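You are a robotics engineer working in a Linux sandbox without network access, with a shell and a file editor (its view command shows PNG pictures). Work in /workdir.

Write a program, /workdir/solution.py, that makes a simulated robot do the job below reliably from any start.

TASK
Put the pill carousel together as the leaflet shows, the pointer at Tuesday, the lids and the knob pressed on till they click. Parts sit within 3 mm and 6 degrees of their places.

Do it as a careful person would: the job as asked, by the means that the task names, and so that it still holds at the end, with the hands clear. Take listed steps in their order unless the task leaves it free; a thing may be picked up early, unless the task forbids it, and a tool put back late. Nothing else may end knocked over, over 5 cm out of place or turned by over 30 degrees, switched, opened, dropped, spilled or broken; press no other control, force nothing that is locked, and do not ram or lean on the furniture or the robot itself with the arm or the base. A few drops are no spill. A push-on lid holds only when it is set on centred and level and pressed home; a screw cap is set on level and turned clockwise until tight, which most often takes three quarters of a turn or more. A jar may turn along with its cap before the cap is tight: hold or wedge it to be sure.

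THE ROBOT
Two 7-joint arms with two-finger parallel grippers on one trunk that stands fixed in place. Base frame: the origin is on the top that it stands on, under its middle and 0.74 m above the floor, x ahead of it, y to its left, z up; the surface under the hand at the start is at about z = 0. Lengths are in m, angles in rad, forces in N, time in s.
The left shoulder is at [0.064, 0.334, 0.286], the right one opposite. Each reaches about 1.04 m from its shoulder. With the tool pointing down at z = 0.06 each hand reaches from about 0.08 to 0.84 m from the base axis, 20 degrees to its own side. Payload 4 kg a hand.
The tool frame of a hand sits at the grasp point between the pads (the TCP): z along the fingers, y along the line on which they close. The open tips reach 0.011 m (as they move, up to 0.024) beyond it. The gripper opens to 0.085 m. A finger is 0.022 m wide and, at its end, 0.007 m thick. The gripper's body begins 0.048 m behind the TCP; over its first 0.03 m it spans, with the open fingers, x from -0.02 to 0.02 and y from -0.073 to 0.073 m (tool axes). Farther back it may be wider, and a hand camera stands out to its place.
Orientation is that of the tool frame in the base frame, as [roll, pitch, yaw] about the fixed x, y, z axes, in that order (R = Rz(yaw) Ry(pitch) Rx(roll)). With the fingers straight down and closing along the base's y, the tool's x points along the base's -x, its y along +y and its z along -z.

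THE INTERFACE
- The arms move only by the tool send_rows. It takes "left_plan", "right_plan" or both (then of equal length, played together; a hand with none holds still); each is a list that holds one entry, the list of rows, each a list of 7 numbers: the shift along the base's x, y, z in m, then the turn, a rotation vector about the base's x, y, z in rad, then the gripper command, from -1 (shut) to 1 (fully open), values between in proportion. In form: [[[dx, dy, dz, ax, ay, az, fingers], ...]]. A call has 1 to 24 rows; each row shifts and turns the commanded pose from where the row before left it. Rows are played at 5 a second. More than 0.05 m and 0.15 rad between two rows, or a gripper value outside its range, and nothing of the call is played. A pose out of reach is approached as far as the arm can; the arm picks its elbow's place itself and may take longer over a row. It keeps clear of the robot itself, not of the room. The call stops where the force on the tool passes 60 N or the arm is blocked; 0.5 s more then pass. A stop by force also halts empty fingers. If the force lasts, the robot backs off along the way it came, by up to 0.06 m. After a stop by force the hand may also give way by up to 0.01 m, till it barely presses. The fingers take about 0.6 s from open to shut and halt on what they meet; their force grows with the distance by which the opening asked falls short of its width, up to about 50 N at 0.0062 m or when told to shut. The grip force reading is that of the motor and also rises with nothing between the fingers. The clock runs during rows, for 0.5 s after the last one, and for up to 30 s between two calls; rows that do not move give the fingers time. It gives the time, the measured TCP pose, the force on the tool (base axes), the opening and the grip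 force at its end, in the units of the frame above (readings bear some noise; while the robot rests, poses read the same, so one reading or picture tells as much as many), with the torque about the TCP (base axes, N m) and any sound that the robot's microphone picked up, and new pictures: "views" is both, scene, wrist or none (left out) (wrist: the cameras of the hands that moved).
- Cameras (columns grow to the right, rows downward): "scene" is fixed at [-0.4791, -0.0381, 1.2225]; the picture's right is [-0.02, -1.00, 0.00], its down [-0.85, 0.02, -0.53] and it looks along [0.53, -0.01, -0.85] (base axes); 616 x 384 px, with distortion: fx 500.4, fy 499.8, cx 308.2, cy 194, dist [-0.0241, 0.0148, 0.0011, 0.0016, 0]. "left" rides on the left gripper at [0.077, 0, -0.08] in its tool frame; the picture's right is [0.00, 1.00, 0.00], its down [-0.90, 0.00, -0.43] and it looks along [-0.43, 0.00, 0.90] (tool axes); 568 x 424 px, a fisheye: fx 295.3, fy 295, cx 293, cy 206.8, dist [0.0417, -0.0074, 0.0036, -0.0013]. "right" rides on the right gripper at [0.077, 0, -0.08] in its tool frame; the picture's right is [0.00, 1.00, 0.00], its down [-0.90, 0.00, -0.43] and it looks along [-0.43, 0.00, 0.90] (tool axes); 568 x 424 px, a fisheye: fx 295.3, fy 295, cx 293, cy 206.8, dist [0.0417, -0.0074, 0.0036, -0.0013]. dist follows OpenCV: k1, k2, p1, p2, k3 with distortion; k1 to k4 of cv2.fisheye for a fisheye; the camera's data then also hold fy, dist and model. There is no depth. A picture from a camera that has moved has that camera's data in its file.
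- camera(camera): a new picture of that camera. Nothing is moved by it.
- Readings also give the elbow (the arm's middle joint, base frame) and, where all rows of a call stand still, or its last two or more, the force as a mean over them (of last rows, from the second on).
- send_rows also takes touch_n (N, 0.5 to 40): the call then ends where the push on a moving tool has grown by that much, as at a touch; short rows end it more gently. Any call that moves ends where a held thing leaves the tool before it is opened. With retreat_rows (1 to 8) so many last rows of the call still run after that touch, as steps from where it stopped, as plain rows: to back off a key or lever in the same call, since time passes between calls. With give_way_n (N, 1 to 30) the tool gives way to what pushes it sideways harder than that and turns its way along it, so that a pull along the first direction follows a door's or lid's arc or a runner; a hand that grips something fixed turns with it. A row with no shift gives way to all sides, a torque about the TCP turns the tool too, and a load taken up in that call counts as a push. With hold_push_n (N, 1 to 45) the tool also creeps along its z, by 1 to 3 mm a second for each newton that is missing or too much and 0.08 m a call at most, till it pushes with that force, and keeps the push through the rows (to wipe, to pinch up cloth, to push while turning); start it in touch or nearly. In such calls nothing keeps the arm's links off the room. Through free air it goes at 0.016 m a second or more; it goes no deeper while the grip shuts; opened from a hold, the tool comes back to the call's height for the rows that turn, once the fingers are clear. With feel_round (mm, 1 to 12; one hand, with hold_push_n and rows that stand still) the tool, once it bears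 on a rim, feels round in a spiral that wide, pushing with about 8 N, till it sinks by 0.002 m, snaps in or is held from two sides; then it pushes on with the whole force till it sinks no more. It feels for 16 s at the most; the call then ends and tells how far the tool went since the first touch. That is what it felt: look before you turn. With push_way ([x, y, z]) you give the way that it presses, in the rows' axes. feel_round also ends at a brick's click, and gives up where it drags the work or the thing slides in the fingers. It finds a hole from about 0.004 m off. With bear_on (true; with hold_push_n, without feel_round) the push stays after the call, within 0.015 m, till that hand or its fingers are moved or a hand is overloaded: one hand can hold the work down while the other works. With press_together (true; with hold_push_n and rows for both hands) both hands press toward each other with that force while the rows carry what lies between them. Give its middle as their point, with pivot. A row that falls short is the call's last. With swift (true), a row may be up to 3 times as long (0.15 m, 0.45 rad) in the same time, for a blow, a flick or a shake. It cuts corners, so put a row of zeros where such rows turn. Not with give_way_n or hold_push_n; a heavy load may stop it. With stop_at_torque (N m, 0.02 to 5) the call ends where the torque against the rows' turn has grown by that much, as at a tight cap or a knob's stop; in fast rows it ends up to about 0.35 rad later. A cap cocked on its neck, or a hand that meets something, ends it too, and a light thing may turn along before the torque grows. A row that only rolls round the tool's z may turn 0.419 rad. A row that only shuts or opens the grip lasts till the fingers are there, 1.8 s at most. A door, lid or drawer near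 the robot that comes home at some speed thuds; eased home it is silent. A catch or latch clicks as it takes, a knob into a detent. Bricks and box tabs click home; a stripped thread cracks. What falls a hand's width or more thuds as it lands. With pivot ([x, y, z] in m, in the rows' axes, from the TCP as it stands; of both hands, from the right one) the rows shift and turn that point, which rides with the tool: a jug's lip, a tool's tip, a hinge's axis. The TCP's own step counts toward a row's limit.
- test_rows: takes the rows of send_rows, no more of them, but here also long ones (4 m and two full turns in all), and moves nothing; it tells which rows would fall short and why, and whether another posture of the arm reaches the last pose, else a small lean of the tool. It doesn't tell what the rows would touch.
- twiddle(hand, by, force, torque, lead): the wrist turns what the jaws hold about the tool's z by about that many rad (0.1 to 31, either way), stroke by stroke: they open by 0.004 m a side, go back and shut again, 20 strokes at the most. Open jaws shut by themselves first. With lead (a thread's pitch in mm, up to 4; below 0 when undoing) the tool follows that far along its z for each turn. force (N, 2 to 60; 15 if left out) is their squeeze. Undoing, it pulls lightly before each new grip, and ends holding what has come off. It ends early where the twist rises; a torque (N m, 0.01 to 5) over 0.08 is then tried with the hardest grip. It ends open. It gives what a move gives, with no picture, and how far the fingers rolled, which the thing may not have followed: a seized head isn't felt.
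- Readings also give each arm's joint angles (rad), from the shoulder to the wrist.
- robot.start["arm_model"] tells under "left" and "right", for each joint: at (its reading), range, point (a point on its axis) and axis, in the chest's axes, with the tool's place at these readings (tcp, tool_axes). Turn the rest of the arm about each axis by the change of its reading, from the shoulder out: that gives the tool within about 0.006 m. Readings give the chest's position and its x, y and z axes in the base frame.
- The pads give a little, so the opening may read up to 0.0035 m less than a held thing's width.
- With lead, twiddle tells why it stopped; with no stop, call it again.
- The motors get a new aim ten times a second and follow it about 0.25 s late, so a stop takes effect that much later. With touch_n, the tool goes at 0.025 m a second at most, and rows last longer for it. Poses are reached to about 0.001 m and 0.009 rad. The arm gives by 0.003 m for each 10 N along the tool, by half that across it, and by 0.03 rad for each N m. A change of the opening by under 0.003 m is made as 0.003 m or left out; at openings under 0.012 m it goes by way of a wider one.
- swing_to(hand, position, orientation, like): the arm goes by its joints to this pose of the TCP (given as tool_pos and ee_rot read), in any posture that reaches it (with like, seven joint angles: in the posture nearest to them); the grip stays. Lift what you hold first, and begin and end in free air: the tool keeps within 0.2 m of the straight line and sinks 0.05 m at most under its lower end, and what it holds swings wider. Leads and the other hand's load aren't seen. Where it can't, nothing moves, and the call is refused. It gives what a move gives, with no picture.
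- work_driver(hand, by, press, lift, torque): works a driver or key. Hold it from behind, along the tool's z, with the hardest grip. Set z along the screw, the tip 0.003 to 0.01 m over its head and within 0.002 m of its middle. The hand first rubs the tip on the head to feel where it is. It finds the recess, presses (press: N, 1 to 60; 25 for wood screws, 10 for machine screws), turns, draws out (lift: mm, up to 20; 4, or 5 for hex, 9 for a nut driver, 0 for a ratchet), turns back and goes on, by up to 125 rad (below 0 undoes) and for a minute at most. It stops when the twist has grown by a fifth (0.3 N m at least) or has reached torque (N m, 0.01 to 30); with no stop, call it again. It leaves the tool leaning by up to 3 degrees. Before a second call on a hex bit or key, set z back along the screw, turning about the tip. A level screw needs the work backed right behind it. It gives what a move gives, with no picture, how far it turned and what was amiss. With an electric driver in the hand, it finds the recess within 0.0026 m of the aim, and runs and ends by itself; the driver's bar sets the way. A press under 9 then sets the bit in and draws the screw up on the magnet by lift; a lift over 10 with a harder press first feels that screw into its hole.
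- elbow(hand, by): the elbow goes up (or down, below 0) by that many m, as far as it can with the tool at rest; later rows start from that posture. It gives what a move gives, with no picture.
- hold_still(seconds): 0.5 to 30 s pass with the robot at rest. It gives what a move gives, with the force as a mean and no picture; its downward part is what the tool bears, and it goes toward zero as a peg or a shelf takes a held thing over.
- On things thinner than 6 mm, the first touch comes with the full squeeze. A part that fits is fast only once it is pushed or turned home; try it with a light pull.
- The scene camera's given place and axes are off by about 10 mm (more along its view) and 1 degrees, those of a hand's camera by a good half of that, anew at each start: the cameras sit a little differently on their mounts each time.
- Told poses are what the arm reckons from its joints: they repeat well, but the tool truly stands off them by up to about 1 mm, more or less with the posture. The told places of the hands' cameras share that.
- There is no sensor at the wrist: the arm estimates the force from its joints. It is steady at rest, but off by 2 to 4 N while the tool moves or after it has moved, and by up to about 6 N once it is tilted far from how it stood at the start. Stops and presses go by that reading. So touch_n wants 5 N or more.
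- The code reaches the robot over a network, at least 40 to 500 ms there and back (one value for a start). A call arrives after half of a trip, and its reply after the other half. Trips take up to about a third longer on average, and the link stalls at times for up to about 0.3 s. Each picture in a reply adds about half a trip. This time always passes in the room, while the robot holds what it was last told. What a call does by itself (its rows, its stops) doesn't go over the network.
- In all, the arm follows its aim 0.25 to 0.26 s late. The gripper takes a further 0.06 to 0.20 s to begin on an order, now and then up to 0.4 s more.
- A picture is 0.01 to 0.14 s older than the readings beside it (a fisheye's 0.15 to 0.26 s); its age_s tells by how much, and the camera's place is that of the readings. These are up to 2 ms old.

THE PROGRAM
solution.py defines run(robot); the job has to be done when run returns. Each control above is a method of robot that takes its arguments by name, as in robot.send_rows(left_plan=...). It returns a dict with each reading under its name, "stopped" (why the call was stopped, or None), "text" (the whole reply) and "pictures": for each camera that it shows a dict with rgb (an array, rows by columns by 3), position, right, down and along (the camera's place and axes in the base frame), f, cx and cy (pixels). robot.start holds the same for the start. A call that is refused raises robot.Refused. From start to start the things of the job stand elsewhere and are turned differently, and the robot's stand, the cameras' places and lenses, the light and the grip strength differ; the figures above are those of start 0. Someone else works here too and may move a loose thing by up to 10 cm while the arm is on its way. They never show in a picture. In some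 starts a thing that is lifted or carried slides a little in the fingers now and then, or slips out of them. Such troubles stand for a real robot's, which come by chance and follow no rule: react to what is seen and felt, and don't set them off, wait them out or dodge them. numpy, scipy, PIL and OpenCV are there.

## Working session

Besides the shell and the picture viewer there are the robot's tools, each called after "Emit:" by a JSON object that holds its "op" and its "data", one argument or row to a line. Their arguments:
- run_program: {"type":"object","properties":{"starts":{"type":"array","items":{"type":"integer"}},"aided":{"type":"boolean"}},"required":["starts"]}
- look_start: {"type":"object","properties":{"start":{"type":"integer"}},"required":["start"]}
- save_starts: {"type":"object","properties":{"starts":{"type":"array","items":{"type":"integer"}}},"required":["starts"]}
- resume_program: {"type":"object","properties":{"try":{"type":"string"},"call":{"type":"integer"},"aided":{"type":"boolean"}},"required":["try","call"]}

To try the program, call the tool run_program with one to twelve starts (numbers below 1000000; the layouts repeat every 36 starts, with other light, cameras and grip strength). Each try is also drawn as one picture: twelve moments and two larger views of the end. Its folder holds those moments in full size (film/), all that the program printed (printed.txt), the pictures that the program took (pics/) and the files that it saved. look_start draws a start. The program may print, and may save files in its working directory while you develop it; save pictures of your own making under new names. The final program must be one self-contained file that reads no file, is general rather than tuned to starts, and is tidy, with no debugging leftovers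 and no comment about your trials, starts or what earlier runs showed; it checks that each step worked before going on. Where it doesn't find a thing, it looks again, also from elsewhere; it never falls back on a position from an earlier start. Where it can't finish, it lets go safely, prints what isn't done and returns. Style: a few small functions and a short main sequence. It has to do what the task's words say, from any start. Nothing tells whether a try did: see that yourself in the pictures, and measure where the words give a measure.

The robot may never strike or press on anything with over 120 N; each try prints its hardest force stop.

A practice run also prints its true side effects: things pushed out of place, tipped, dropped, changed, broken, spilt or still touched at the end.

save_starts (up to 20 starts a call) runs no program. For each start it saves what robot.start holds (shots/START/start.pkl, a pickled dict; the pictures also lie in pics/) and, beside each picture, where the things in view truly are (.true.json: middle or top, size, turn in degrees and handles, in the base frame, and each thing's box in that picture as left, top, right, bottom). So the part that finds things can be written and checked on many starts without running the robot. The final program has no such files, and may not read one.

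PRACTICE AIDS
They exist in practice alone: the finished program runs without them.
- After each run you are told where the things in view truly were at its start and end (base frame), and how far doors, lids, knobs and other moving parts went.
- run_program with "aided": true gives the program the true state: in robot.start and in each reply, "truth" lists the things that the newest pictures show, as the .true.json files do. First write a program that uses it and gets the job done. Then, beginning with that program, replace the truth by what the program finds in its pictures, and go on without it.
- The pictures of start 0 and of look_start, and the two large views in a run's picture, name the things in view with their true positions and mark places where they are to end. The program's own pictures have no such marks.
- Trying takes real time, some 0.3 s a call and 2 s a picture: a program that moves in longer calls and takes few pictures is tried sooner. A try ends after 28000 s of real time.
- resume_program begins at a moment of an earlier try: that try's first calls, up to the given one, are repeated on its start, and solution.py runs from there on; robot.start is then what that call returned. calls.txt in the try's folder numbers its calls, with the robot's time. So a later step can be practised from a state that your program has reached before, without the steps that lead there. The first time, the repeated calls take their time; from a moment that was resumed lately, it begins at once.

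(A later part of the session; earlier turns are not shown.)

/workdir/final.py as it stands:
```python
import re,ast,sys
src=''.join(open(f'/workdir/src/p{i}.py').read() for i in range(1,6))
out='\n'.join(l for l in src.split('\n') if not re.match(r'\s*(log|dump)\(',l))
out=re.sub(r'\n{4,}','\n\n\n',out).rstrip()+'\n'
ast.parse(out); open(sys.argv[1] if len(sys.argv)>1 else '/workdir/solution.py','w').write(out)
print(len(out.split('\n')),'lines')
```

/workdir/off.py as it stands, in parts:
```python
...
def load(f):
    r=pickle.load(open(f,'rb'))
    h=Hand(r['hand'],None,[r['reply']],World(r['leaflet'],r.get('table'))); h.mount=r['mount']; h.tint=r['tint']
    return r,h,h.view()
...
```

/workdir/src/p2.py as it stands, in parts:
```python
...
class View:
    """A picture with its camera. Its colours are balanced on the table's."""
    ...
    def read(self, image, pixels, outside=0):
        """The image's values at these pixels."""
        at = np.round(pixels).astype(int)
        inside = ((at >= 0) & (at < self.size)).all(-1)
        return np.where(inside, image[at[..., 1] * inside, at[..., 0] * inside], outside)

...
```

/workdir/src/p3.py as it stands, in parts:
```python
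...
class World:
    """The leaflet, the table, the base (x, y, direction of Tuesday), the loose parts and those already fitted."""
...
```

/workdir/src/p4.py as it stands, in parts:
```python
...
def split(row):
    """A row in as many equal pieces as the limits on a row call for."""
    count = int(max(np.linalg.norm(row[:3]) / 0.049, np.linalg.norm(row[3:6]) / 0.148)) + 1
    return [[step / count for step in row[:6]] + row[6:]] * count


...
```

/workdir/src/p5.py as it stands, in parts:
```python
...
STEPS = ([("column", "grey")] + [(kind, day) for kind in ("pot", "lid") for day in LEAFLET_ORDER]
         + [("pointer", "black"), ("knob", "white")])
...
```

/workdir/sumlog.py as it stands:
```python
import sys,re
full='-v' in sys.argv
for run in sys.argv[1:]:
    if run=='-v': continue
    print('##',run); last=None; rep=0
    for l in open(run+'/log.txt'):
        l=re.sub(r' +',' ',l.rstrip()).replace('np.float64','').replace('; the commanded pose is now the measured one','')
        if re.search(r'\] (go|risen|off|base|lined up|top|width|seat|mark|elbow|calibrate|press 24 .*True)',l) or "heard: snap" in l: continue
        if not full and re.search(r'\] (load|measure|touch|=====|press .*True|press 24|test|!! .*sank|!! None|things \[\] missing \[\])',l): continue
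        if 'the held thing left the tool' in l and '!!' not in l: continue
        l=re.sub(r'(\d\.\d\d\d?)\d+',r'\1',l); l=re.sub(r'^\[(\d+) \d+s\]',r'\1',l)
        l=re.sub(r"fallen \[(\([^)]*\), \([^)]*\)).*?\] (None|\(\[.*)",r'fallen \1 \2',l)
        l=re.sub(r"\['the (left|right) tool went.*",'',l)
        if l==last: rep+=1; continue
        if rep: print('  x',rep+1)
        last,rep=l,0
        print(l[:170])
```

```bash
cd /workdir && for s in 72 73 74 75 76 77 78 79; do f=runs/027_start$s/log.txt; echo "$s snaps $(grep -c 'heard: snap' $f) drops $(grep -c 'DROP' $f) fell $(grep -c FELL $f) $(grep -E 'Stopped|Traceback' $f)"; done; python3 sumlog.py runs/027_start76 | tail -32
```

```text
72 snaps 8 drops 5 fell 1 
73 snaps 8 drops 2 fell 0 
74 snaps 8 drops 5 fell 0 
75 snaps 8 drops 4 fell 1 
76 snaps 7 drops 5 fell 1 Stopped: the black pointer could not be fitted. Not fitted: black pointer, white knob.
77 snaps 8 drops 3 fell 1 
78 snaps 8 drops 3 fell 0 
79 snaps 8 drops 2 fell 0 
519 located 0.908 [ 0.25 -0.071 0.005] [-0. 0. -1.]
535 fallen (0.97, 2), (0.97, 178) ([0.25, -0.07, 0.00], [0.0, 0.01], 161.0, 180)
535 located 0.968 [ 0.252 -0.071 0.005] [-0. 0. -1.]
567 fallen (0.97, 91), (0.96, 89) ([0.28, 0.31, 0.02], [-0.00, 0.04], -30.0, 90)
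567 located 0.967 [0.279 0.313 0.021] [ 0.506 0.862 -0.020]
590 swing [ 1.07 0.49 -0.11 1.75 -3.01 -0.69 2.92] [ 0.28 -0.07 -0.00 1.75 0. 1.45 -0.09] [0.030 0.343 0.70 ]
611 fallen (0.96, 179), (0.96, 1) ([0.30, -0.18, 0.00], [0.0, 0.01], -166.0, 0)
611 located 0.960 [ 0.301 -0.185 0.00 ] [ 0. -0. 1.]
675 DROP ('lid', 'pink') [ 0.310 -0.056 0.100 -0.130 0.30 ] 0.194
691 fallen (0.89, 180), (0.89, 180) None
691 located 0.891 [ 0.315 -0.060 0.005] [ 0. -0. 1.]
750 DROP ('lid', 'blue') [ 0.229 0.177 0.110 -0.31 -0.00 ] 0.062
778 fallen (0.86, 1), (0.86, 179) ([0.20, 0.15, 0.06], [0.06, 0.07], 108.0, 0)
778 located 0.863 [0.206 0.149 0.06 ] [ 0. -0. 1.]
818 DROP ('pointer', 'black') [ 0.240 0.131 0.121 0.04 -0. ] 0.035
840 fallen (0.54, 91), (0.53, 91) ([0.25, 0.14, 0.02], [0.01, 0.04], 60.0, 90)
840 located 0.538 [0.256 0.149 0.026] [ 0.866 -0.498 -0.010]
black pointer: there is no way to it
  x 5
858 fallen (0.66, 89), (0.62, 89) ([0.25, 0.14, 0.02], [0.01, 0.04], 60.0, 90)
858 located 0.661 [0.257 0.149 0.026] [-0.866 0.49 -0.013]
black pointer: there is no way to it
  x 6
885 fallen (0.37, 86), (0.33, 96) ([0.25, 0.14, 0.02], [0.01, 0.04], 60.0, 90)
885 located 0.369 [0.259 0.158 0.030] [-0.862 0.50 0.065]
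962 fallen (0.09, 36), (0.08, 148) ([0.25, 0.14, 0.02], [0.01, 0.04], 60.0, 90)
962 located 0.088 [-0.248 0.204 0.02 ] [ 0.581 0.000 -0.813]
1065 fallen (0.16, 47), (0.12, 124) ([0.25, 0.14, 0.02], [0.01, 0.04], 60.0, 90)
1065 located 0.157 [ 0.100 -0.369 0.016] [-0.457 0.574 0.678]
black pointer: there is no way to it
  x 2
Stopped: the black pointer could not be fitted. Not fitted: black pointer, white knob.
```

```bash
cd /workdir && python3 final.py && python3 unused.py solution.py && grep -nE "log\(|dump\(|pickle|open\(|truth|import " solution.py; grep -n "#" solution.py | cut -c1-140; cp solution.py final_v1.py
```

```text
1551 lines
undefined set()
attrs never read set()
7:import contextlib
8:import copy
9:import itertools
10:import re
11:from collections import namedtuple
13:import cv2
14:import numpy as np
15:from scipy.optimize import least_squares
16:from scipy.spatial.transform import Rotation
443:    odd = np.log(shade / SHADES[colour] / (0.56 if kind == "pot" else 1)) / (0.15 if kind in ("lid", "knob") else 0.3)
481:            light = np.log(view.rgb.sum(2) + 0.05)
18:# ------------------------------------------------------------------ the kit
20:DAYS = ("yellow", "green", "blue", "purple", "pink", "red", "orange")  # clockwise from Tuesday
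22:HUES = {  # middle, half width, least saturation
26:          "grey": 0.68, "black": 0.35, "white": 1.4}  # brightness of a level face against the table's
30:WALL_BEHIND, WALL_RIGHT = 0.42, 0.70  # from the table's middle
33:Prism = namedtuple("Prism", "points normals low high colour edges behind", defaults=[()])  # behind: what may hide it
35:KINDS = {  # seat: height of its foot when home; mouth: where it meets its seat; grip: height of the finger tips
45:HEAD_AT, HEAD_WIDTH = 0.033, 0.024  # where the pads pinch the pointer's head
149:# ------------------------------------------------------------------ seeing
371:# ------------------------------------------------------------------ what is where
374:ARM_FEET = [(*at[:2], radius, low, high) for at in SHOULDERS.values()  # as cylinders (x, y, radius, low, high)
382:           for tilt in tilts for first in range(0, 360, span)]  # the ways a part may lie, in groups
432:    if kind == "column":  # its side takes on the table's colour
537:        return bare and not (self.colour == "green" and self.measure(view, []))  # in glare, green looks like the table
548:        if abs(up[2]) > 0.85 and self.kind == "pointer":  # by its hub, or else by its head
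570:        self.clicked = False  # whether the part in work has been heard to click home
699:        if part[0] != "knob":  # the outlines of the others do not tell top from foot
744:# ------------------------------------------------------------------ moving
745:# A pose is (x, y, z, yaw, tilt): yaw is the side that the camera is on, and tilt swings the fingers toward it.
900:        if (self.side * first[0] < -MAST_BEARING) != (self.side * last[0] < -MAST_BEARING):  # pass it drawn in
1039:# ------------------------------------------------------------------ the job
1045:PARKING = [  # the wrist's bearing and distance from the shoulder
1051:NEAR_FIELD_DEPTH = 0.001  # a held part looks this much higher than it is against the base
1053:Option = namedtuple("Option", "cost hand pose then width", defaults=[0])  # then: the poses that are to follow
1125:    # ---- getting about
1175:    # ---- looking
1281:    # ---- taking
1403:    # ---- fitting
```

Emit:
{"op": "run_program", "data": {
  "starts": [100,101,102,103,104,105,106,107,108,109,110,111]
}}

```text
start 100: the program ran to its end; ended at 833 s after 527 calls; force stops 0; side effects: none; picture: runs/028_start100/film.png
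truly, at the start (base frame, m): carousel base middle [0.284, 0.021, 0.04], turned 108.0 degrees; red pill pot middle [0.188, 0.216, 0.021], turned 75.0 degrees; orange pill pot middle [0.26, 0.279, 0.021], turned -114.0 degrees; yellow pill pot middle [0.514, 0.321, 0.021], turned 7.0 degrees; green pill pot middle [0.34, 0.359, 0.021], turned 107.0 degrees; blue pill pot middle [0.411, 0.291, 0.021], turned 47.0 degrees; purple pill pot middle [0.452, 0.466, 0.021], turned -148.0 degrees; pink pill pot middle [0.268, 0.198, 0.021], turned -81.0 degrees; grey column middle [0.408, 0.379, 0.023], turned 113.0 degrees; black pointer middle [0.534, -0.385, 0.005], turned 34.0 degrees; red lid middle [0.276, -0.277, 0.006], turned 178.0 degrees; orange lid middle [0.425, -0.22, 0.006], turned -122.0 degrees; yellow lid middle [0.26, -0.165, 0.006], turned -67.0 degrees; green lid middle [0.396, -0.349, 0.006], turned 19.0 degrees; blue lid middle [0.147, -0.204, 0.006], turned -88.0 degrees; purple lid middle [0.346, -0.281, 0.006], turned -102.0 degrees
truly, at the end (base frame, m): carousel base middle [0.208, 0.049, 0.04], turned 105.0 degrees; red pill pot middle [0.177, 0.106, 0.037], turned 75.0 degrees; orange pill pot middle [0.234, 0.11, 0.037], turned -160.0 degrees; yellow pill pot middle [0.272, 0.066, 0.037], turned -37.0 degrees; green pill pot middle [0.262, 0.01, 0.037], turned 47.0 degrees; blue pill pot middle [0.211, -0.018, 0.037], turned 122.0 degrees; purple pill pot middle [0.159, 0.005, 0.037], turned 107.0 degrees; pink pill pot middle [0.143, 0.061, 0.037], turned -66.0 degrees; grey column middle [0.207, 0.049, 0.039], turned 38.0 degrees; black pointer middle [0.223, 0.053, 0.066], turned 107.0 degrees; red lid middle [0.177, 0.106, 0.056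], turned 179.0 degrees; orange lid middle [0.234, 0.11, 0.056], turned -17.0 degrees; yellow lid middle [0.273, 0.066, 0.056], turned -6.0 degrees; green lid middle [0.262, 0.01, 0.056], turned 124.0 degrees; blue lid middle [0.211, -0.018, 0.056], turned -88.0 degrees; purple lid middle [0.159, 0.005, 0.056], turned 0.0 degrees

start 101: the program ran to its end; ended at 834 s after 538 calls; force stops 0; side effects: none; picture: runs/028_start101/film.png
truly, at the start (base frame, m): carousel base middle [0.256, 0.018, 0.04], turned -85.0 degrees; red pill pot middle [0.242, 0.378, 0.021], turned 97.0 degrees; orange pill pot middle [0.353, 0.266, 0.021], turned 106.0 degrees; yellow pill pot middle [0.328, 0.177, 0.021], turned 78.0 degrees; green pill pot middle [0.09, 0.141, 0.021], turned 23.0 degrees; blue pill pot middle [0.447, 0.22, 0.021], turned 12.0 degrees; purple pill pot middle [0.352, 0.39, 0.021], turned -150.0 degrees; pink pill pot middle [0.44, -0.029, 0.021], turned -45.0 degrees; grey column middle [0.419, 0.372, 0.023], turned 67.0 degrees; black pointer middle [0.495, -0.305, 0.005], turned -116.0 degrees; red lid middle [0.175, -0.261, 0.006], turned 171.0 degrees; orange lid middle [0.435, -0.152, 0.006], turned 62.0 degrees; yellow lid middle [0.27, -0.162, 0.006], turned -77.0 degrees; green lid middle [0.406, -0.381, 0.006], turned 170.0 degrees; blue lid middle [0.087, -0.089, 0.006], turned 90.0 degrees; purple lid middle [0.301, -0.27, 0.006], turned -140.0 degrees
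truly, at the end (base frame, m): carousel base middle [0.256, 0.019, 0.04], turned -85.0 degrees; red pill pot middle [0.276, -0.044, 0.037], turned 21.0 degrees; orange pill pot middle [0.22, -0.036, 0.037], turned 32.0 degrees; yellow pill pot middle [0.19, 0.013, 0.037], turned 108.0 degrees; green pill pot middle [0.211, 0.067, 0.037], turned 8.0 degrees; blue pill pot middle [0.265, 0.084, 0.037], turned 43.0 degrees; purple pill pot middle [0.313, 0.053, 0.037], turned 151.0 degrees; pink pill pot middle [0.317, -0.005, 0.037], turned -90.0 degrees; grey column middle [0.256, 0.019, 0.039], turned 14.0 degrees; black pointer middle [0.24, 0.018, 0.067], turned -85.0 degrees; red lid middle [0.276, -0.044, 0.056], turned -144.0 degrees; orange lid middle [0.22, -0.036, 0.056], turned 30.0 degrees; yellow lid middle [0.19, 0.013, 0.056], turned -2.0 degrees; green lid middle [0.211, 0.067, 0.056], turned -115.0 degrees; blue lid middle [0.265, 0.084, 0.056], turned 119.0 degrees; purple lid middle [0.313, 0.053, 0.056], turned -64.0 degrees
purple lid: the right hand did not get there: stopped in row 7 (right hand): the held thing left the tool; the commanded pose is now the measured one

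start 102: the program ran to its end; ended at 900 s after 628 calls; force stops 0; side effects: none; picture: runs/028_start102/film.png
truly, at the start (base frame, m): carousel base middle [0.272, 0.028, 0.04], turned -91.0 degrees; red pill pot middle [0.526, 0.237, 0.021], turned 82.0 degrees; orange pill pot middle [0.1, 0.155, 0.021], turned 5.0 degrees; yellow pill pot middle [0.24, 0.327, 0.021], turned 41.0 degrees; green pill pot middle [0.311, 0.489, 0.021], turned 123.0 degrees; blue pill pot middle [0.477, 0.336, 0.021], turned 170.0 degrees; purple pill pot middle [0.222, 0.2, 0.021], turned 35.0 degrees; pink pill pot middle [0.459, -0.087, 0.021], turned 110.0 degrees; grey column middle [0.458, 0.462, 0.023], turned -98.0 degrees; black pointer middle [0.439, -0.354, 0.005], turned 24.0 degrees; red lid middle [0.087, -0.196, 0.006], turned -70.0 degrees; orange lid middle [0.455, -0.213, 0.006], turned -28.0 degrees; yellow lid middle [0.353, -0.171, 0.006], turned -46.0 degrees; green lid middle [0.355, -0.316, 0.006], turned 80.0 degrees; blue lid middle [0.237, -0.165, 0.006], turned 105.0 degrees; purple lid middle [0.253, -0.257, 0.006], turned -63.0 degrees
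truly, at the end (base frame, m): carousel base middle [0.268, 0.025, 0.04], turned -92.0 degrees; red pill pot middle [0.281, -0.04, 0.037], turned 24.0 degrees; orange pill pot middle [0.226, -0.025, 0.037], turned -40.0 degrees; yellow pill pot middle [0.202, 0.027, 0.037], turned 66.0 degrees; green pill pot middle [0.229, 0.078, 0.037], turned 36.0 degrees; blue pill pot middle [0.285, 0.088, 0.037], turned 170.0 degrees; purple pill pot middle [0.328, 0.051, 0.037], turned -10.0 degrees; pink pill pot middle [0.327, -0.006, 0.037], turned 19.0 degrees; grey column middle [0.268, 0.025, 0.039], turned -176.0 degrees; black pointer middle [0.252, 0.025, 0.067], turned -94.0 degrees; red lid middle [0.281, -0.04, 0.056], turned 3.0 degrees; orange lid middle [0.226, -0.025, 0.056], turned 46.0 degrees; yellow lid middle [0.202, 0.027, 0.056], turned 44.0 degrees; green lid middle [0.229, 0.078, 0.056], turned -178.0 degrees; blue lid middle [0.285, 0.088, 0.056], turned 120.0 degrees; purple lid middle [0.328, 0.051, 0.056], turned 26.0 degrees
grey column: the left hand did not get there: stopped in row 12 (left hand): the held thing left the tool; the commanded pose is now the measured one
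pink lid: the fingers missed it

start 103: the program ran to its end; ended at 847 s after 587 calls; force stops 0; side effects: none; picture: runs/028_start103/film.png
truly, at the start (base frame, m): carousel base middle [0.2, 0.07, 0.04], turned -90.0 degrees; red pill pot middle [0.14, 0.45, 0.021], turned 26.0 degrees; orange pill pot middle [-0.03, 0.242, 0.021], turned -123.0 degrees; yellow pill pot middle [0.148, 0.387, 0.021], turned -21.0 degrees; green pill pot middle [0.36, 0.528, 0.021], turned -37.0 degrees; blue pill pot middle [0.294, 0.232, 0.021], turned -85.0 degrees; purple pill pot middle [0.251, 0.318, 0.021], turned -180.0 degrees; pink pill pot middle [0.358, 0.164, 0.021], turned -103.0 degrees; grey column middle [0.112, 0.222, 0.023], turned -85.0 degrees; black pointer middle [0.4, -0.336, 0.005], turned 132.0 degrees; red lid middle [0.058, -0.111, 0.006], turned -73.0 degrees; orange lid middle [0.327, -0.101, 0.006], turned -22.0 degrees; yellow lid middle [0.247, -0.118, 0.006], turned 72.0 degrees; green lid middle [0.265, -0.327, 0.006], turned 17.0 degrees; blue lid middle [0.167, -0.103, 0.006], turned -80.0 degrees; purple lid middle [0.265, -0.25, 0.006], turned -50.0 degrees
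truly, at the end (base frame, m): carousel base middle [0.199, 0.07, 0.04], turned -90.0 degrees; red pill pot middle [0.214, 0.005, 0.037], turned -80.0 degrees; orange pill pot middle [0.159, 0.018, 0.037], turned -47.0 degrees; green pill pot middle [0.159, 0.122, 0.037], turned -171.0 degrees; blue pill pot middle [0.214, 0.134, 0.037], turned 31.0 degrees; purple pill pot middle [0.259, 0.099, 0.037], turned 165.0 degrees; pink pill pot middle [0.259, 0.041, 0.037], turned -162.0 degrees; grey column middle [0.199, 0.07, 0.039], turned -23.0 degrees; black pointer middle [0.184, 0.07, 0.067], turned -90.0 degrees; red lid middle [0.214, 0.005, 0.056], turned -104.0 degrees; orange lid middle [0.159, 0.018, 0.056], turned 67.0 degrees; yellow lid middle [0.134, 0.069, 0.056], turned 118.0 degrees; green lid middle [0.159, 0.122, 0.056], turned 47.0 degrees; blue lid middle [0.214, 0.134, 0.056], turned -125.0 degrees; purple lid middle [0.259, 0.099, 0.056], turned -21.0 degrees; pink lid middle [0.259, 0.041, 0.056], turned -126.0 degrees
green pot: it does not sit right
white knob: it has slipped in the fingers

start 104: the program ran to its end; ended at 711 s after 491 calls; force stops 0; side effects: none; picture: runs/028_start104/film.png
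truly, at the start (base frame, m): carousel base middle [0.229, 0.058, 0.04], turned -177.0 degrees; red pill pot middle [0.082, 0.228, 0.021], turned 1.0 degrees; orange pill pot middle [0.331, 0.238, 0.021], turned -154.0 degrees; yellow pill pot middle [0.263, 0.306, 0.021], turned 47.0 degrees; green pill pot middle [0.421, 0.285, 0.021], turned 119.0 degrees; blue pill pot middle [0.495, 0.365, 0.021], turned 143.0 degrees; purple pill pot middle [0.264, 0.44, 0.021], turned 102.0 degrees; pink pill pot middle [0.462, 0.133, 0.021], turned 81.0 degrees; grey column middle [0.526, 0.223, 0.023], turned 180.0 degrees; black pointer middle [0.395, -0.366, 0.005], turned 171.0 degrees; red lid middle [0.083, -0.17, 0.006], turned -121.0 degrees; orange lid middle [0.432, -0.218, 0.006], turned 161.0 degrees; yellow lid middle [0.426, -0.132, 0.006], turned -76.0 degrees; green lid middle [0.276, -0.375, 0.006], turned -21.0 degrees; blue lid middle [0.241, -0.153, 0.006], turned 175.0 degrees; purple lid middle [0.29, -0.291, 0.006], turned -65.0 degrees
truly, at the end (base frame, m): carousel base middle [0.23, 0.058, 0.04], turned -177.0 degrees; red pill pot middle [0.166, 0.039, 0.037], turned 76.0 degrees; orange pill pot middle [0.176, 0.096, 0.037], turned -153.0 degrees; yellow pill pot middle [0.226, 0.124, 0.037], turned -13.0 degrees; green pill pot middle [0.278, 0.102, 0.037], turned 103.0 degrees; blue pill pot middle [0.295, 0.048, 0.037], turned 53.0 degrees; purple pill pot middle [0.262, 0.0, 0.037], turned 11.0 degrees; pink pill pot middle [0.205, -0.003, 0.037], turned 51.0 degrees; grey column middle [0.23, 0.058, 0.039], turned 135.0 degrees; black pointer middle [0.229, 0.074, 0.067], turned -176.0 degrees; red lid middle [0.166, 0.039, 0.056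], turned -106.0 degrees; orange lid middle [0.176, 0.096, 0.056], turned -123.0 degrees; yellow lid middle [0.226, 0.124, 0.056], turned -31.0 degrees; green lid middle [0.278, 0.102, 0.056], turned 9.0 degrees; blue lid middle [0.295, 0.048, 0.056], turned -110.0 degrees; purple lid middle [0.262, 0.0, 0.056], turned -19.0 degrees

start 105: the program ran to its end; ended at 679 s after 483 calls; force stops 0; side effects: none; picture: runs/028_start105/film.png
truly, at the start (base frame, m): carousel base middle [0.192, 0.052, 0.04], turned 0.0 degrees; red pill pot middle [0.342, 0.216, 0.021], turned -112.0 degrees; orange pill pot middle [0.201, 0.353, 0.021], turned 25.0 degrees; yellow pill pot middle [0.362, 0.362, 0.021], turned 74.0 degrees; green pill pot middle [0.281, 0.391, 0.021], turned -62.0 degrees; blue pill pot middle [0.019, 0.179, 0.021], turned 175.0 degrees; purple pill pot middle [0.016, 0.432, 0.021], turned 175.0 degrees; pink pill pot middle [0.347, 0.098, 0.021], turned 49.0 degrees; grey column middle [0.264, 0.317, 0.023], turned -108.0 degrees; black pointer middle [0.375, -0.233, 0.005], turned -68.0 degrees; red lid middle [-0.023, -0.166, 0.006], turned -83.0 degrees; orange lid middle [0.337, -0.134, 0.006], turned -123.0 degrees; yellow lid middle [0.17, -0.11, 0.006], turned 109.0 degrees; green lid middle [0.269, -0.34, 0.006], turned 128.0 degrees; blue lid middle [0.035, -0.096, 0.006], turned 15.0 degrees; purple lid middle [0.114, -0.201, 0.006], turned -102.0 degrees
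truly, at the end (base frame, m): carousel base middle [0.193, 0.052, 0.04], turned 0.0 degrees; red pill pot middle [0.257, 0.066, 0.037], turned -157.0 degrees; orange pill pot middle [0.245, 0.01, 0.037], turned -24.0 degrees; green pill pot middle [0.142, 0.01, 0.037], turned -62.0 degrees; blue pill pot middle [0.129, 0.066, 0.037], turned -140.0 degrees; purple pill pot middle [0.165, 0.111, 0.037], turned 40.0 degrees; pink pill pot middle [0.222, 0.111, 0.037], turned 34.0 degrees; grey column middle [0.193, 0.052, 0.039], turned -109.0 degrees; black pointer middle [0.193, 0.036, 0.067], turned 0.0 degrees; red lid middle [0.257, 0.066, 0.056], turned -113.0 degrees; orange lid middle [0.245, 0.01, 0.056], turned -92.0 degrees; yellow lid middle [0.193, -0.015, 0.056], turned 137.0 degrees; green lid middle [0.142, 0.01, 0.056], turned 117.0 degrees; blue lid middle [0.129, 0.066, 0.056], turned -15.0 degrees; purple lid middle [0.165, 0.111, 0.056], turned 3.0 degrees; pink lid middle [0.222, 0.11, 0.057], turned 12.0 degrees

start 106: the program ran to its end; ended at 833 s after 552 calls; force stops 0; side effects: none; picture: runs/028_start106/film.png
truly, at the start (base frame, m): carousel base middle [0.307, 0.119, 0.04], turned -91.0 degrees; red pill pot middle [0.393, 0.53, 0.021], turned -67.0 degrees; orange pill pot middle [0.406, 0.321, 0.021], turned 85.0 degrees; yellow pill pot middle [0.584, 0.455, 0.021], turned 126.0 degrees; green pill pot middle [0.222, 0.308, 0.021], turned 134.0 degrees; blue pill pot middle [0.22, 0.56, 0.021], turned 178.0 degrees; purple pill pot middle [0.231, 0.484, 0.021], turned -60.0 degrees; pink pill pot middle [0.448, 0.436, 0.021], turned 164.0 degrees; grey column middle [0.14, 0.145, 0.023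], turned -179.0 degrees; black pointer middle [0.584, -0.161, 0.005], turned 117.0 degrees; red lid middle [0.116, -0.066, 0.006], turned -7.0 degrees; orange lid middle [0.416, -0.081, 0.006], turned -140.0 degrees; yellow lid middle [0.343, -0.031, 0.006], turned 2.0 degrees; green lid middle [0.444, -0.171, 0.006], turned 90.0 degrees; blue lid middle [0.247, -0.075, 0.006], turned 77.0 degrees; purple lid middle [0.272, -0.189, 0.006], turned 104.0 degrees
truly, at the end (base frame, m): carousel base middle [0.263, 0.088, 0.04], turned -95.0 degrees; red pill pot middle [0.273, 0.022, 0.037], turned -160.0 degrees; orange pill pot middle [0.218, 0.04, 0.037], turned 9.0 degrees; green pill pot middle [0.226, 0.143, 0.037], turned 134.0 degrees; blue pill pot middle [0.284, 0.151, 0.037], turned 89.0 degrees; purple pill pot middle [0.325, 0.111, 0.037], turned -169.0 degrees; pink pill pot middle [0.32, 0.054, 0.037], turned 90.0 degrees; grey column middle [0.263, 0.088, 0.039], turned 169.0 degrees; black pointer middle [0.247, 0.089, 0.067], turned -97.0 degrees; red lid middle [0.273, 0.022, 0.056], turned 55.0 degrees; orange lid middle [0.218, 0.04, 0.056], turned -65.0 degrees; yellow lid middle [0.198, 0.094, 0.056], turned 107.0 degrees; green lid middle [0.226, 0.143, 0.056], turned 150.0 degrees; blue lid middle [0.284, 0.151, 0.056], turned 33.0 degrees; purple lid middle [0.325, 0.111, 0.056], turned 164.0 degrees; pink lid middle [0.32, 0.054, 0.056], turned 160.0 degrees
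red pot: the left hand did not get there: stopped in row 10 (left hand): the held thing left the tool; the commanded pose is now the measured one

start 107: the program ran to its end; ended at 787 s after 539 calls; force stops 0; side effects: none; picture: runs/028_start107/film.png
truly, at the start (base frame, m): carousel base middle [0.291, 0.034, 0.04], turned 82.0 degrees; red pill pot middle [0.306, 0.34, 0.021], turned -8.0 degrees; orange pill pot middle [0.227, 0.341, 0.021], turned -45.0 degrees; yellow pill pot middle [0.349, 0.409, 0.021], turned -2.0 degrees; green pill pot middle [0.341, 0.247, 0.021], turned 95.0 degrees; blue pill pot middle [0.067, 0.163, 0.021], turned 157.0 degrees; purple pill pot middle [0.441, 0.306, 0.021], turned -59.0 degrees; pink pill pot middle [0.157, 0.397, 0.021], turned -175.0 degrees; grey column middle [0.4, 0.187, 0.023], turned -99.0 degrees; black pointer middle [0.466, -0.261, 0.005], turned 123.0 degrees; red lid middle [0.142, -0.219, 0.006], turned -51.0 degrees; orange lid middle [0.393, -0.173, 0.006], turned -116.0 degrees; yellow lid middle [0.325, -0.153, 0.006], turned -87.0 degrees; green lid middle [0.33, -0.358, 0.006], turned 108.0 degrees; blue lid middle [0.113, -0.082, 0.006], turned 44.0 degrees; purple lid middle [0.307, -0.228, 0.006], turned -112.0 degrees
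truly, at the end (base frame, m): carousel base middle [0.293, 0.035, 0.04], turned 81.0 degrees; red pill pot middle [0.289, 0.101, 0.037], turned -54.0 degrees; orange pill pot middle [0.342, 0.08, 0.037], turned -86.0 degrees; yellow pill pot middle [0.358, 0.025, 0.037], turned -63.0 degrees; green pill pot middle [0.326, -0.022, 0.037], turned 50.0 degrees; blue pill pot middle [0.269, -0.026, 0.037], turned 112.0 degrees; purple pill pot middle [0.23, 0.016, 0.037], turned -133.0 degrees; pink pill pot middle [0.239, 0.072, 0.037], turned 155.0 degrees; grey column middle [0.293, 0.035, 0.039], turned -129.0 degrees; black pointer middle [0.309, 0.033, 0.067], turned 82.0 degrees; red lid middle [0.289, 0.101, 0.056], turned 38.0 degrees; orange lid middle [0.342, 0.08, 0.056], turned -27.0 degrees; yellow lid middle [0.358, 0.025, 0.056], turned -28.0 degrees; green lid middle [0.326, -0.022, 0.056], turned -147.0 degrees; blue lid middle [0.269, -0.026, 0.056], turned 75.0 degrees; purple lid middle [0.23, 0.016, 0.056], turned 172.0 degrees
orange pot: the fingers missed it

start 108: the program ran to its end; ended at 955 s after 575 calls; force stops 0; side effects: none; picture: runs/028_start108/film.png
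truly, at the start (base frame, m): carousel base middle [0.245, -0.128, 0.04], turned 37.0 degrees; red pill pot middle [0.184, 0.295, 0.021], turned 140.0 degrees; orange pill pot middle [0.01, -0.201, 0.021], turned 167.0 degrees; yellow pill pot middle [-0.094, -0.016, 0.021], turned 45.0 degrees; green pill pot middle [0.213, 0.118, 0.021], turned -120.0 degrees; blue pill pot middle [0.119, 0.235, 0.021], turned -94.0 degrees; purple pill pot middle [0.178, 0.2, 0.021], turned 148.0 degrees; pink pill pot middle [0.056, 0.097, 0.021], turned 32.0 degrees; grey column middle [0.154, 0.066, 0.023], turned 88.0 degrees; black pointer middle [0.696, -0.306, 0.005], turned 102.0 degrees; red lid middle [0.392, -0.44, 0.006], turned 129.0 degrees; orange lid middle [0.477, -0.204, 0.006], turned -49.0 degrees; yellow lid middle [0.394, -0.262, 0.006], turned 37.0 degrees; green lid middle [0.588, -0.359, 0.006], turned 5.0 degrees; blue lid middle [0.16, -0.311, 0.006], turned 58.0 degrees; purple lid middle [0.575, -0.209, 0.006], turned -45.0 degrees
truly, at the end (base frame, m): carousel base middle [0.246, -0.128, 0.04], turned 37.0 degrees; red pill pot middle [0.288, -0.077, 0.037], turned -99.0 degrees; orange pill pot middle [0.312, -0.129, 0.037], turned -134.0 degrees; yellow pill pot middle [0.286, -0.18, 0.037], turned -150.0 degrees; green pill pot middle [0.23, -0.192, 0.037], turned -135.0 degrees; blue pill pot middle [0.185, -0.154, 0.037], turned 11.0 degrees; purple pill pot middle [0.187, -0.098, 0.037], turned 134.0 degrees; grey column middle [0.246, -0.128, 0.039], turned 58.0 degrees; black pointer middle [0.256, -0.14, 0.067], turned 38.0 degrees; red lid middle [0.288, -0.077, 0.056], turned -124.0 degrees; orange lid middle [0.312, -0.129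, 0.056], turned -34.0 degrees; yellow lid middle [0.286, -0.18, 0.056], turned -8.0 degrees; green lid middle [0.23, -0.192, 0.056], turned 170.0 degrees; blue lid middle [0.185, -0.154, 0.056], turned 134.0 degrees; purple lid middle [0.187, -0.098, 0.056], turned -136.0 degrees; pink lid middle [0.232, -0.062, 0.056], turned -31.0 degrees
yellow pot: it has to be put down and taken anew

start 109: the program ran to its end; ended at 790 s after 491 calls; force stops 0; side effects: none; picture: runs/028_start109/film.png
truly, at the start (base frame, m): carousel base middle [0.234, 0.041, 0.04], turned -124.0 degrees; red pill pot middle [0.462, 0.137, 0.021], turned -93.0 degrees; orange pill pot middle [0.099, 0.243, 0.021], turned -28.0 degrees; yellow pill pot middle [0.196, 0.286, 0.021], turned 163.0 degrees; green pill pot middle [0.285, 0.236, 0.021], turned 67.0 degrees; blue pill pot middle [0.404, 0.418, 0.021], turned 74.0 degrees; purple pill pot middle [0.477, 0.357, 0.021], turned 22.0 degrees; pink pill pot middle [0.152, 0.376, 0.021], turned 77.0 degrees; grey column middle [0.375, 0.225, 0.023], turned -116.0 degrees; black pointer middle [0.483, -0.277, 0.005], turned 104.0 degrees; red lid middle [0.18, -0.266, 0.006], turned -179.0 degrees; orange lid middle [0.449, -0.104, 0.006], turned -50.0 degrees; yellow lid middle [0.335, -0.179, 0.006], turned -80.0 degrees; green lid middle [0.374, -0.393, 0.006], turned 140.0 degrees; blue lid middle [0.205, -0.16, 0.006], turned -92.0 degrees; purple lid middle [0.406, -0.252, 0.006], turned -87.0 degrees
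truly, at the end (base frame, m): carousel base middle [0.234, 0.04, 0.04], turned -124.0 degrees; red pill pot middle [0.21, -0.022, 0.037], turned -64.0 degrees; orange pill pot middle [0.171, 0.022, 0.037], turned 61.0 degrees; yellow pill pot middle [0.18, 0.078, 0.037], turned 132.0 degrees; green pill pot middle [0.229, 0.106, 0.037], turned 68.0 degrees; blue pill pot middle [0.283, 0.085, 0.037], turned 14.0 degrees; purple pill pot middle [0.299, 0.03, 0.037], turned -54.0 degrees; pink pill pot middle [0.267, -0.017, 0.037], turned -12.0 degrees; grey column middle [0.234, 0.04, 0.039], turned -163.0 degrees; black pointer middle [0.221, 0.05, 0.067], turned -124.0 degrees; red lid middle [0.21, -0.022, 0.056], turned -149.0 degrees; orange lid middle [0.171, 0.022, 0.056], turned -4.0 degrees; yellow lid middle [0.18, 0.078, 0.056], turned -110.0 degrees; green lid middle [0.229, 0.106, 0.056], turned -145.0 degrees; blue lid middle [0.283, 0.085, 0.056], turned -106.0 degrees; purple lid middle [0.299, 0.03, 0.056], turned -44.0 degrees

start 110: the program ran to its end; ended at 850 s after 497 calls; force stops 0; side effects: none; picture: runs/028_start110/film.png
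truly, at the start (base frame, m): carousel base middle [0.283, 0.036, 0.04], turned -97.0 degrees; red pill pot middle [0.111, 0.097, 0.021], turned 145.0 degrees; orange pill pot middle [0.438, 0.206, 0.021], turned -58.0 degrees; yellow pill pot middle [0.598, 0.283, 0.021], turned 80.0 degrees; green pill pot middle [0.479, 0.412, 0.021], turned -33.0 degrees; blue pill pot middle [0.459, 0.042, 0.021], turned 86.0 degrees; purple pill pot middle [0.294, 0.426, 0.021], turned -158.0 degrees; pink pill pot middle [0.083, 0.218, 0.021], turned 99.0 degrees; grey column middle [0.291, 0.253, 0.023], turned -160.0 degrees; black pointer middle [0.485, -0.339, 0.005], turned -139.0 degrees; red lid middle [0.131, -0.169, 0.006], turned -81.0 degrees; orange lid middle [0.459, -0.141, 0.006], turned 130.0 degrees; yellow lid middle [0.29, -0.204, 0.006], turned -69.0 degrees; green lid middle [0.467, -0.232, 0.006], turned 112.0 degrees; blue lid middle [0.217, -0.132, 0.006], turned -161.0 degrees; purple lid middle [0.272, -0.29, 0.006], turned -159.0 degrees
truly, at the end (base frame, m): carousel base middle [0.283, 0.036, 0.04], turned -97.0 degrees; red pill pot middle [0.29, -0.03, 0.037], turned 162.0 degrees; orange pill pot middle [0.236, -0.01, 0.037], turned -121.0 degrees; yellow pill pot middle [0.218, 0.043, 0.037], turned -10.0 degrees; green pill pot middle [0.249, 0.092, 0.037], turned -77.0 degrees; blue pill pot middle [0.306, 0.097, 0.037], turned 86.0 degrees; purple pill pot middle [0.346, 0.057, 0.037], turned 67.0 degrees; pink pill pot middle [0.339, 0.0, 0.037], turned 143.0 degrees; grey column middle [0.284, 0.036, 0.039], turned -174.0 degrees; black pointer middle [0.268, 0.037, 0.067], turned -97.0 degrees; red lid middle [0.29, -0.03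, 0.056], turned -22.0 degrees; orange lid middle [0.236, -0.01, 0.056], turned -155.0 degrees; yellow lid middle [0.218, 0.043, 0.056], turned -24.0 degrees; green lid middle [0.249, 0.092, 0.056], turned 173.0 degrees; blue lid middle [0.306, 0.097, 0.056], turned -131.0 degrees; purple lid middle [0.346, 0.057, 0.056], turned -84.0 degrees

start 111: the program ran to its end; ended at 748 s after 541 calls; force stops 0; side effects: none; picture: runs/028_start111/film.png
truly, at the start (base frame, m): carousel base middle [0.236, 0.017, 0.04], turned -94.0 degrees; red pill pot middle [0.217, 0.401, 0.021], turned 25.0 degrees; orange pill pot middle [0.374, 0.469, 0.021], turned -44.0 degrees; yellow pill pot middle [0.041, 0.237, 0.021], turned -147.0 degrees; green pill pot middle [0.383, 0.187, 0.021], turned -89.0 degrees; blue pill pot middle [0.178, 0.181, 0.021], turned -135.0 degrees; purple pill pot middle [0.476, 0.349, 0.021], turned -88.0 degrees; pink pill pot middle [0.314, 0.191, 0.021], turned -128.0 degrees; grey column middle [0.209, 0.262, 0.023], turned -19.0 degrees; black pointer middle [0.466, -0.287, 0.005], turned 143.0 degrees; red lid middle [0.194, -0.279, 0.006], turned -3.0 degrees; orange lid middle [0.391, -0.153, 0.006], turned -148.0 degrees; yellow lid middle [0.244, -0.164, 0.006], turned 18.0 degrees; green lid middle [0.399, -0.365, 0.006], turned 106.0 degrees; blue lid middle [0.117, -0.176, 0.006], turned 91.0 degrees; purple lid middle [0.363, -0.27, 0.006], turned 91.0 degrees
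truly, at the end (base frame, m): carousel base middle [0.236, 0.017, 0.04], turned -94.0 degrees; red pill pot middle [0.247, -0.049, 0.037], turned -65.0 degrees; orange pill pot middle [0.192, -0.032, 0.037], turned -164.0 degrees; yellow pill pot middle [0.171, 0.021, 0.037], turned 92.0 degrees; green pill pot middle [0.199, 0.072, 0.037], turned -134.0 degrees; blue pill pot middle [0.256, 0.08, 0.037], turned -104.0 degrees; purple pill pot middle [0.297, 0.042, 0.037], turned -164.0 degrees; pink pill pot middle [0.294, -0.015, 0.037], turned 173.0 degrees; grey column middle [0.237, 0.017, 0.039], turned -35.0 degrees; black pointer middle [0.221, 0.018, 0.067], turned -93.0 degrees; red lid middle [0.247, -0.049, 0.056], turned 43.0 degrees; orange lid middle [0.192, -0.032, 0.056], turned -133.0 degrees; yellow lid middle [0.171, 0.021, 0.056], turned 18.0 degrees; green lid middle [0.199, 0.072, 0.056], turned -134.0 degrees; blue lid middle [0.256, 0.08, 0.056], turned 91.0 degrees; purple lid middle [0.297, 0.042, 0.056], turned 120.0 degrees
green pot: the fingers missed it
```

```bash
cd /workdir; ls runs/028_start100 runs/028_start100/film; ls runs/028_start100/pics | tail -4; head -c 900 runs/028_start100/calls.txt; echo; for s in $(seq 100 111); do d=runs/028_start$s; echo "$s snaps $(grep -ci 'snap' $d/calls.txt) | $(cat $d/printed.txt | cut -c1-60 | tr '\n' ';')"; done
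```

```text
runs/028_start100:
calls.txt
film
film.png
pics
printed.txt
solution.py

runs/028_start100/film:
00_0s.png
01_35s.png
02_73s.png
03_99s.png
04_144s.png
05_200s.png
06_279s.png
07_385s.png
08_529s.png
09_621s.png
10_727s.png
11_833s.png
564_left.json
564_left.png
578_left.json
578_left.png
1 2.5 s elbow
2 2.9 s test_rows
3 5.1 s send_rows
4 7.3 s send_rows
5 8.9 s send_rows
6 11.5 s elbow
7 11.8 s test_rows
8 13.7 s send_rows
9 14.9 s send_rows
10 15.5 s test_rows
11 17.0 s send_rows
12 18.3 s send_rows
13 20.1 s elbow
14 20.4 s test_rows
15 23.5 s send_rows
16 24.7 s send_rows
17 25.2 s test_rows
18 28.6 s send_rows
19 29.8 s send_rows
20 30.3 s test_rows
21 33.4 s send_rows
22 34.5 s send_rows
23 36.5 s elbow
24 36.8 s test_rows
25 42.5 s send_rows
26 45.2 s send_rows
27 46.4 s send_rows
28 47.3 s test_rows
29 50.0 s send_rows
30 51.6 s send_rows
31 52.8 s send_rows
32 53.4 s test_rows
33 55.8 s send_rows
34 57.0 s send_rows
35 57.7 s test_rows
36 61.0 s send_rows
37 61.3 s test_rows
38 63.9 s send_rows
39 65.8 s send_rows
40 67.7 s send_rows
41 69.1 s send_rows
42 71.1 s send_rows
43 72.8 s elbow
44 73.0 s test_rows
45 76.0 s send_rows
46 77.3 s send_rows
47 77.8 s test
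100 snaps 0 | 
101 snaps 0 | purple lid: the right hand did not get there: stopped in row;
102 snaps 0 | grey column: the left hand did not get there: stopped in row;pink lid: the fingers missed it;
103 snaps 0 | green pot: it does not sit right;white knob: it has slipped in the fingers;
104 snaps 0 | 
105 snaps 0 | 
106 snaps 0 | red pot: the left hand did not get there: stopped in row 10 ;
107 snaps 0 | orange pot: the fingers missed it;
108 snaps 0 | yellow pot: it has to be put down and taken anew;
109 snaps 0 | 
110 snaps 0 | 
111 snaps 0 | green pot: the fingers missed it;
```

View /workdir/runs/028_start103/film.png

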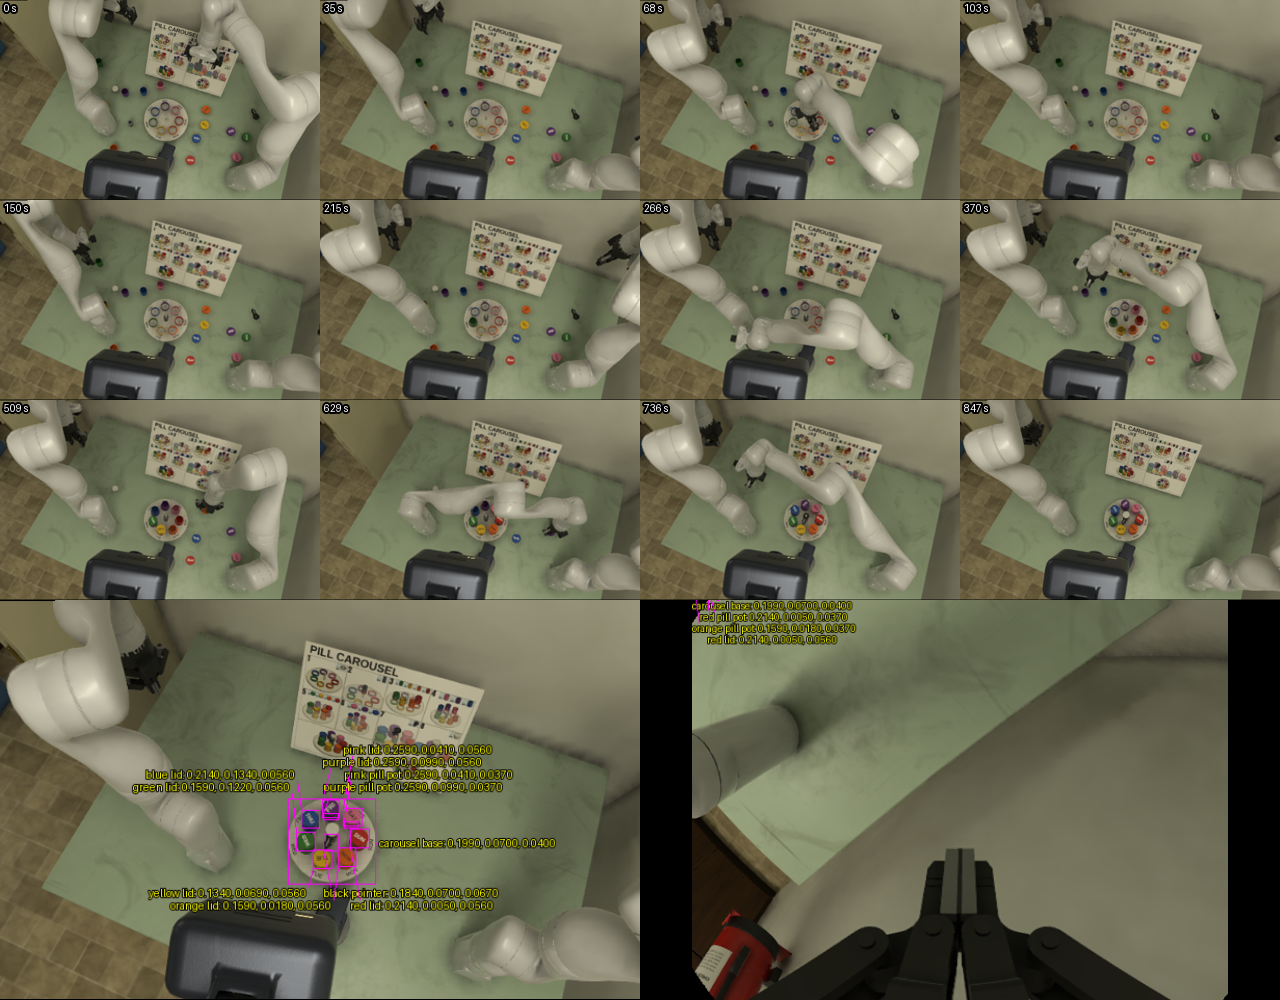

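```bash
cd /workdir && cat runs/028_start100/pics/578_left.json | head -c 700; echo; cat > chk.py <<'E'
import sys,glob,json,cv2,numpy as np,re
exec(open('/workdir/final_v1.py').read())
tiles=[]
for d in sys.argv[2:]:
    f=sorted(glob.glob(d+'/pics/*_[lr]*.png'),key=lambda f:int(f.split('/')[-1].split('_')[0]))[-1]
    im=cv2.imread(f); j=json.load(open(f[:-3]+'json'))
    c=im[70:360,140:430] if 0 else None
    pic={k:(np.array(v) if isinstance(v,list) else v) for k,v in j.items()}; pic['rgb']=im[...,::-1]
    v=View(pic); w=World(); w.fitted=list(STEPS)
    cx,cy=int(pic['cx']),int(pic['cy'])+60
    t=cv2.resize(im[cy-135:cy+135,cx-135:cx+135],(400,400),interpolation=cv2.INTER_CUBIC)
    t=np.uint8(np.clip(t*(170/np.percentile(t,90)),0,255))
    cv2.putText(t,d.split('start')[1],(5,25),0,.8,(0,0,255),2); tiles.append(t)
while len(tiles)%4: tiles.append(tiles[0]*0)
cv2.imwrite(sys.argv[1],np.vstack([np.hstack(tiles[i:i+4]) for i in range(0,len(tiles),4)]))
E
python3 chk.py v/end028.png runs/028_start1*
```

```text
{"position": [0.3322, 0.0812, 0.2798], "right": [0.2536, -0.9673, 0.0007], "down": [-0.7414, -0.194, 0.6425], "along": [-0.6214, -0.1634, -0.7663], "f": 295.3, "cx": 293.0, "cy": 206.8, "fy": 295.0, "dist": [0.0417, -0.0074, 0.0036, -0.0013], "model": "fisheye", "age_s": 0.195}
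```

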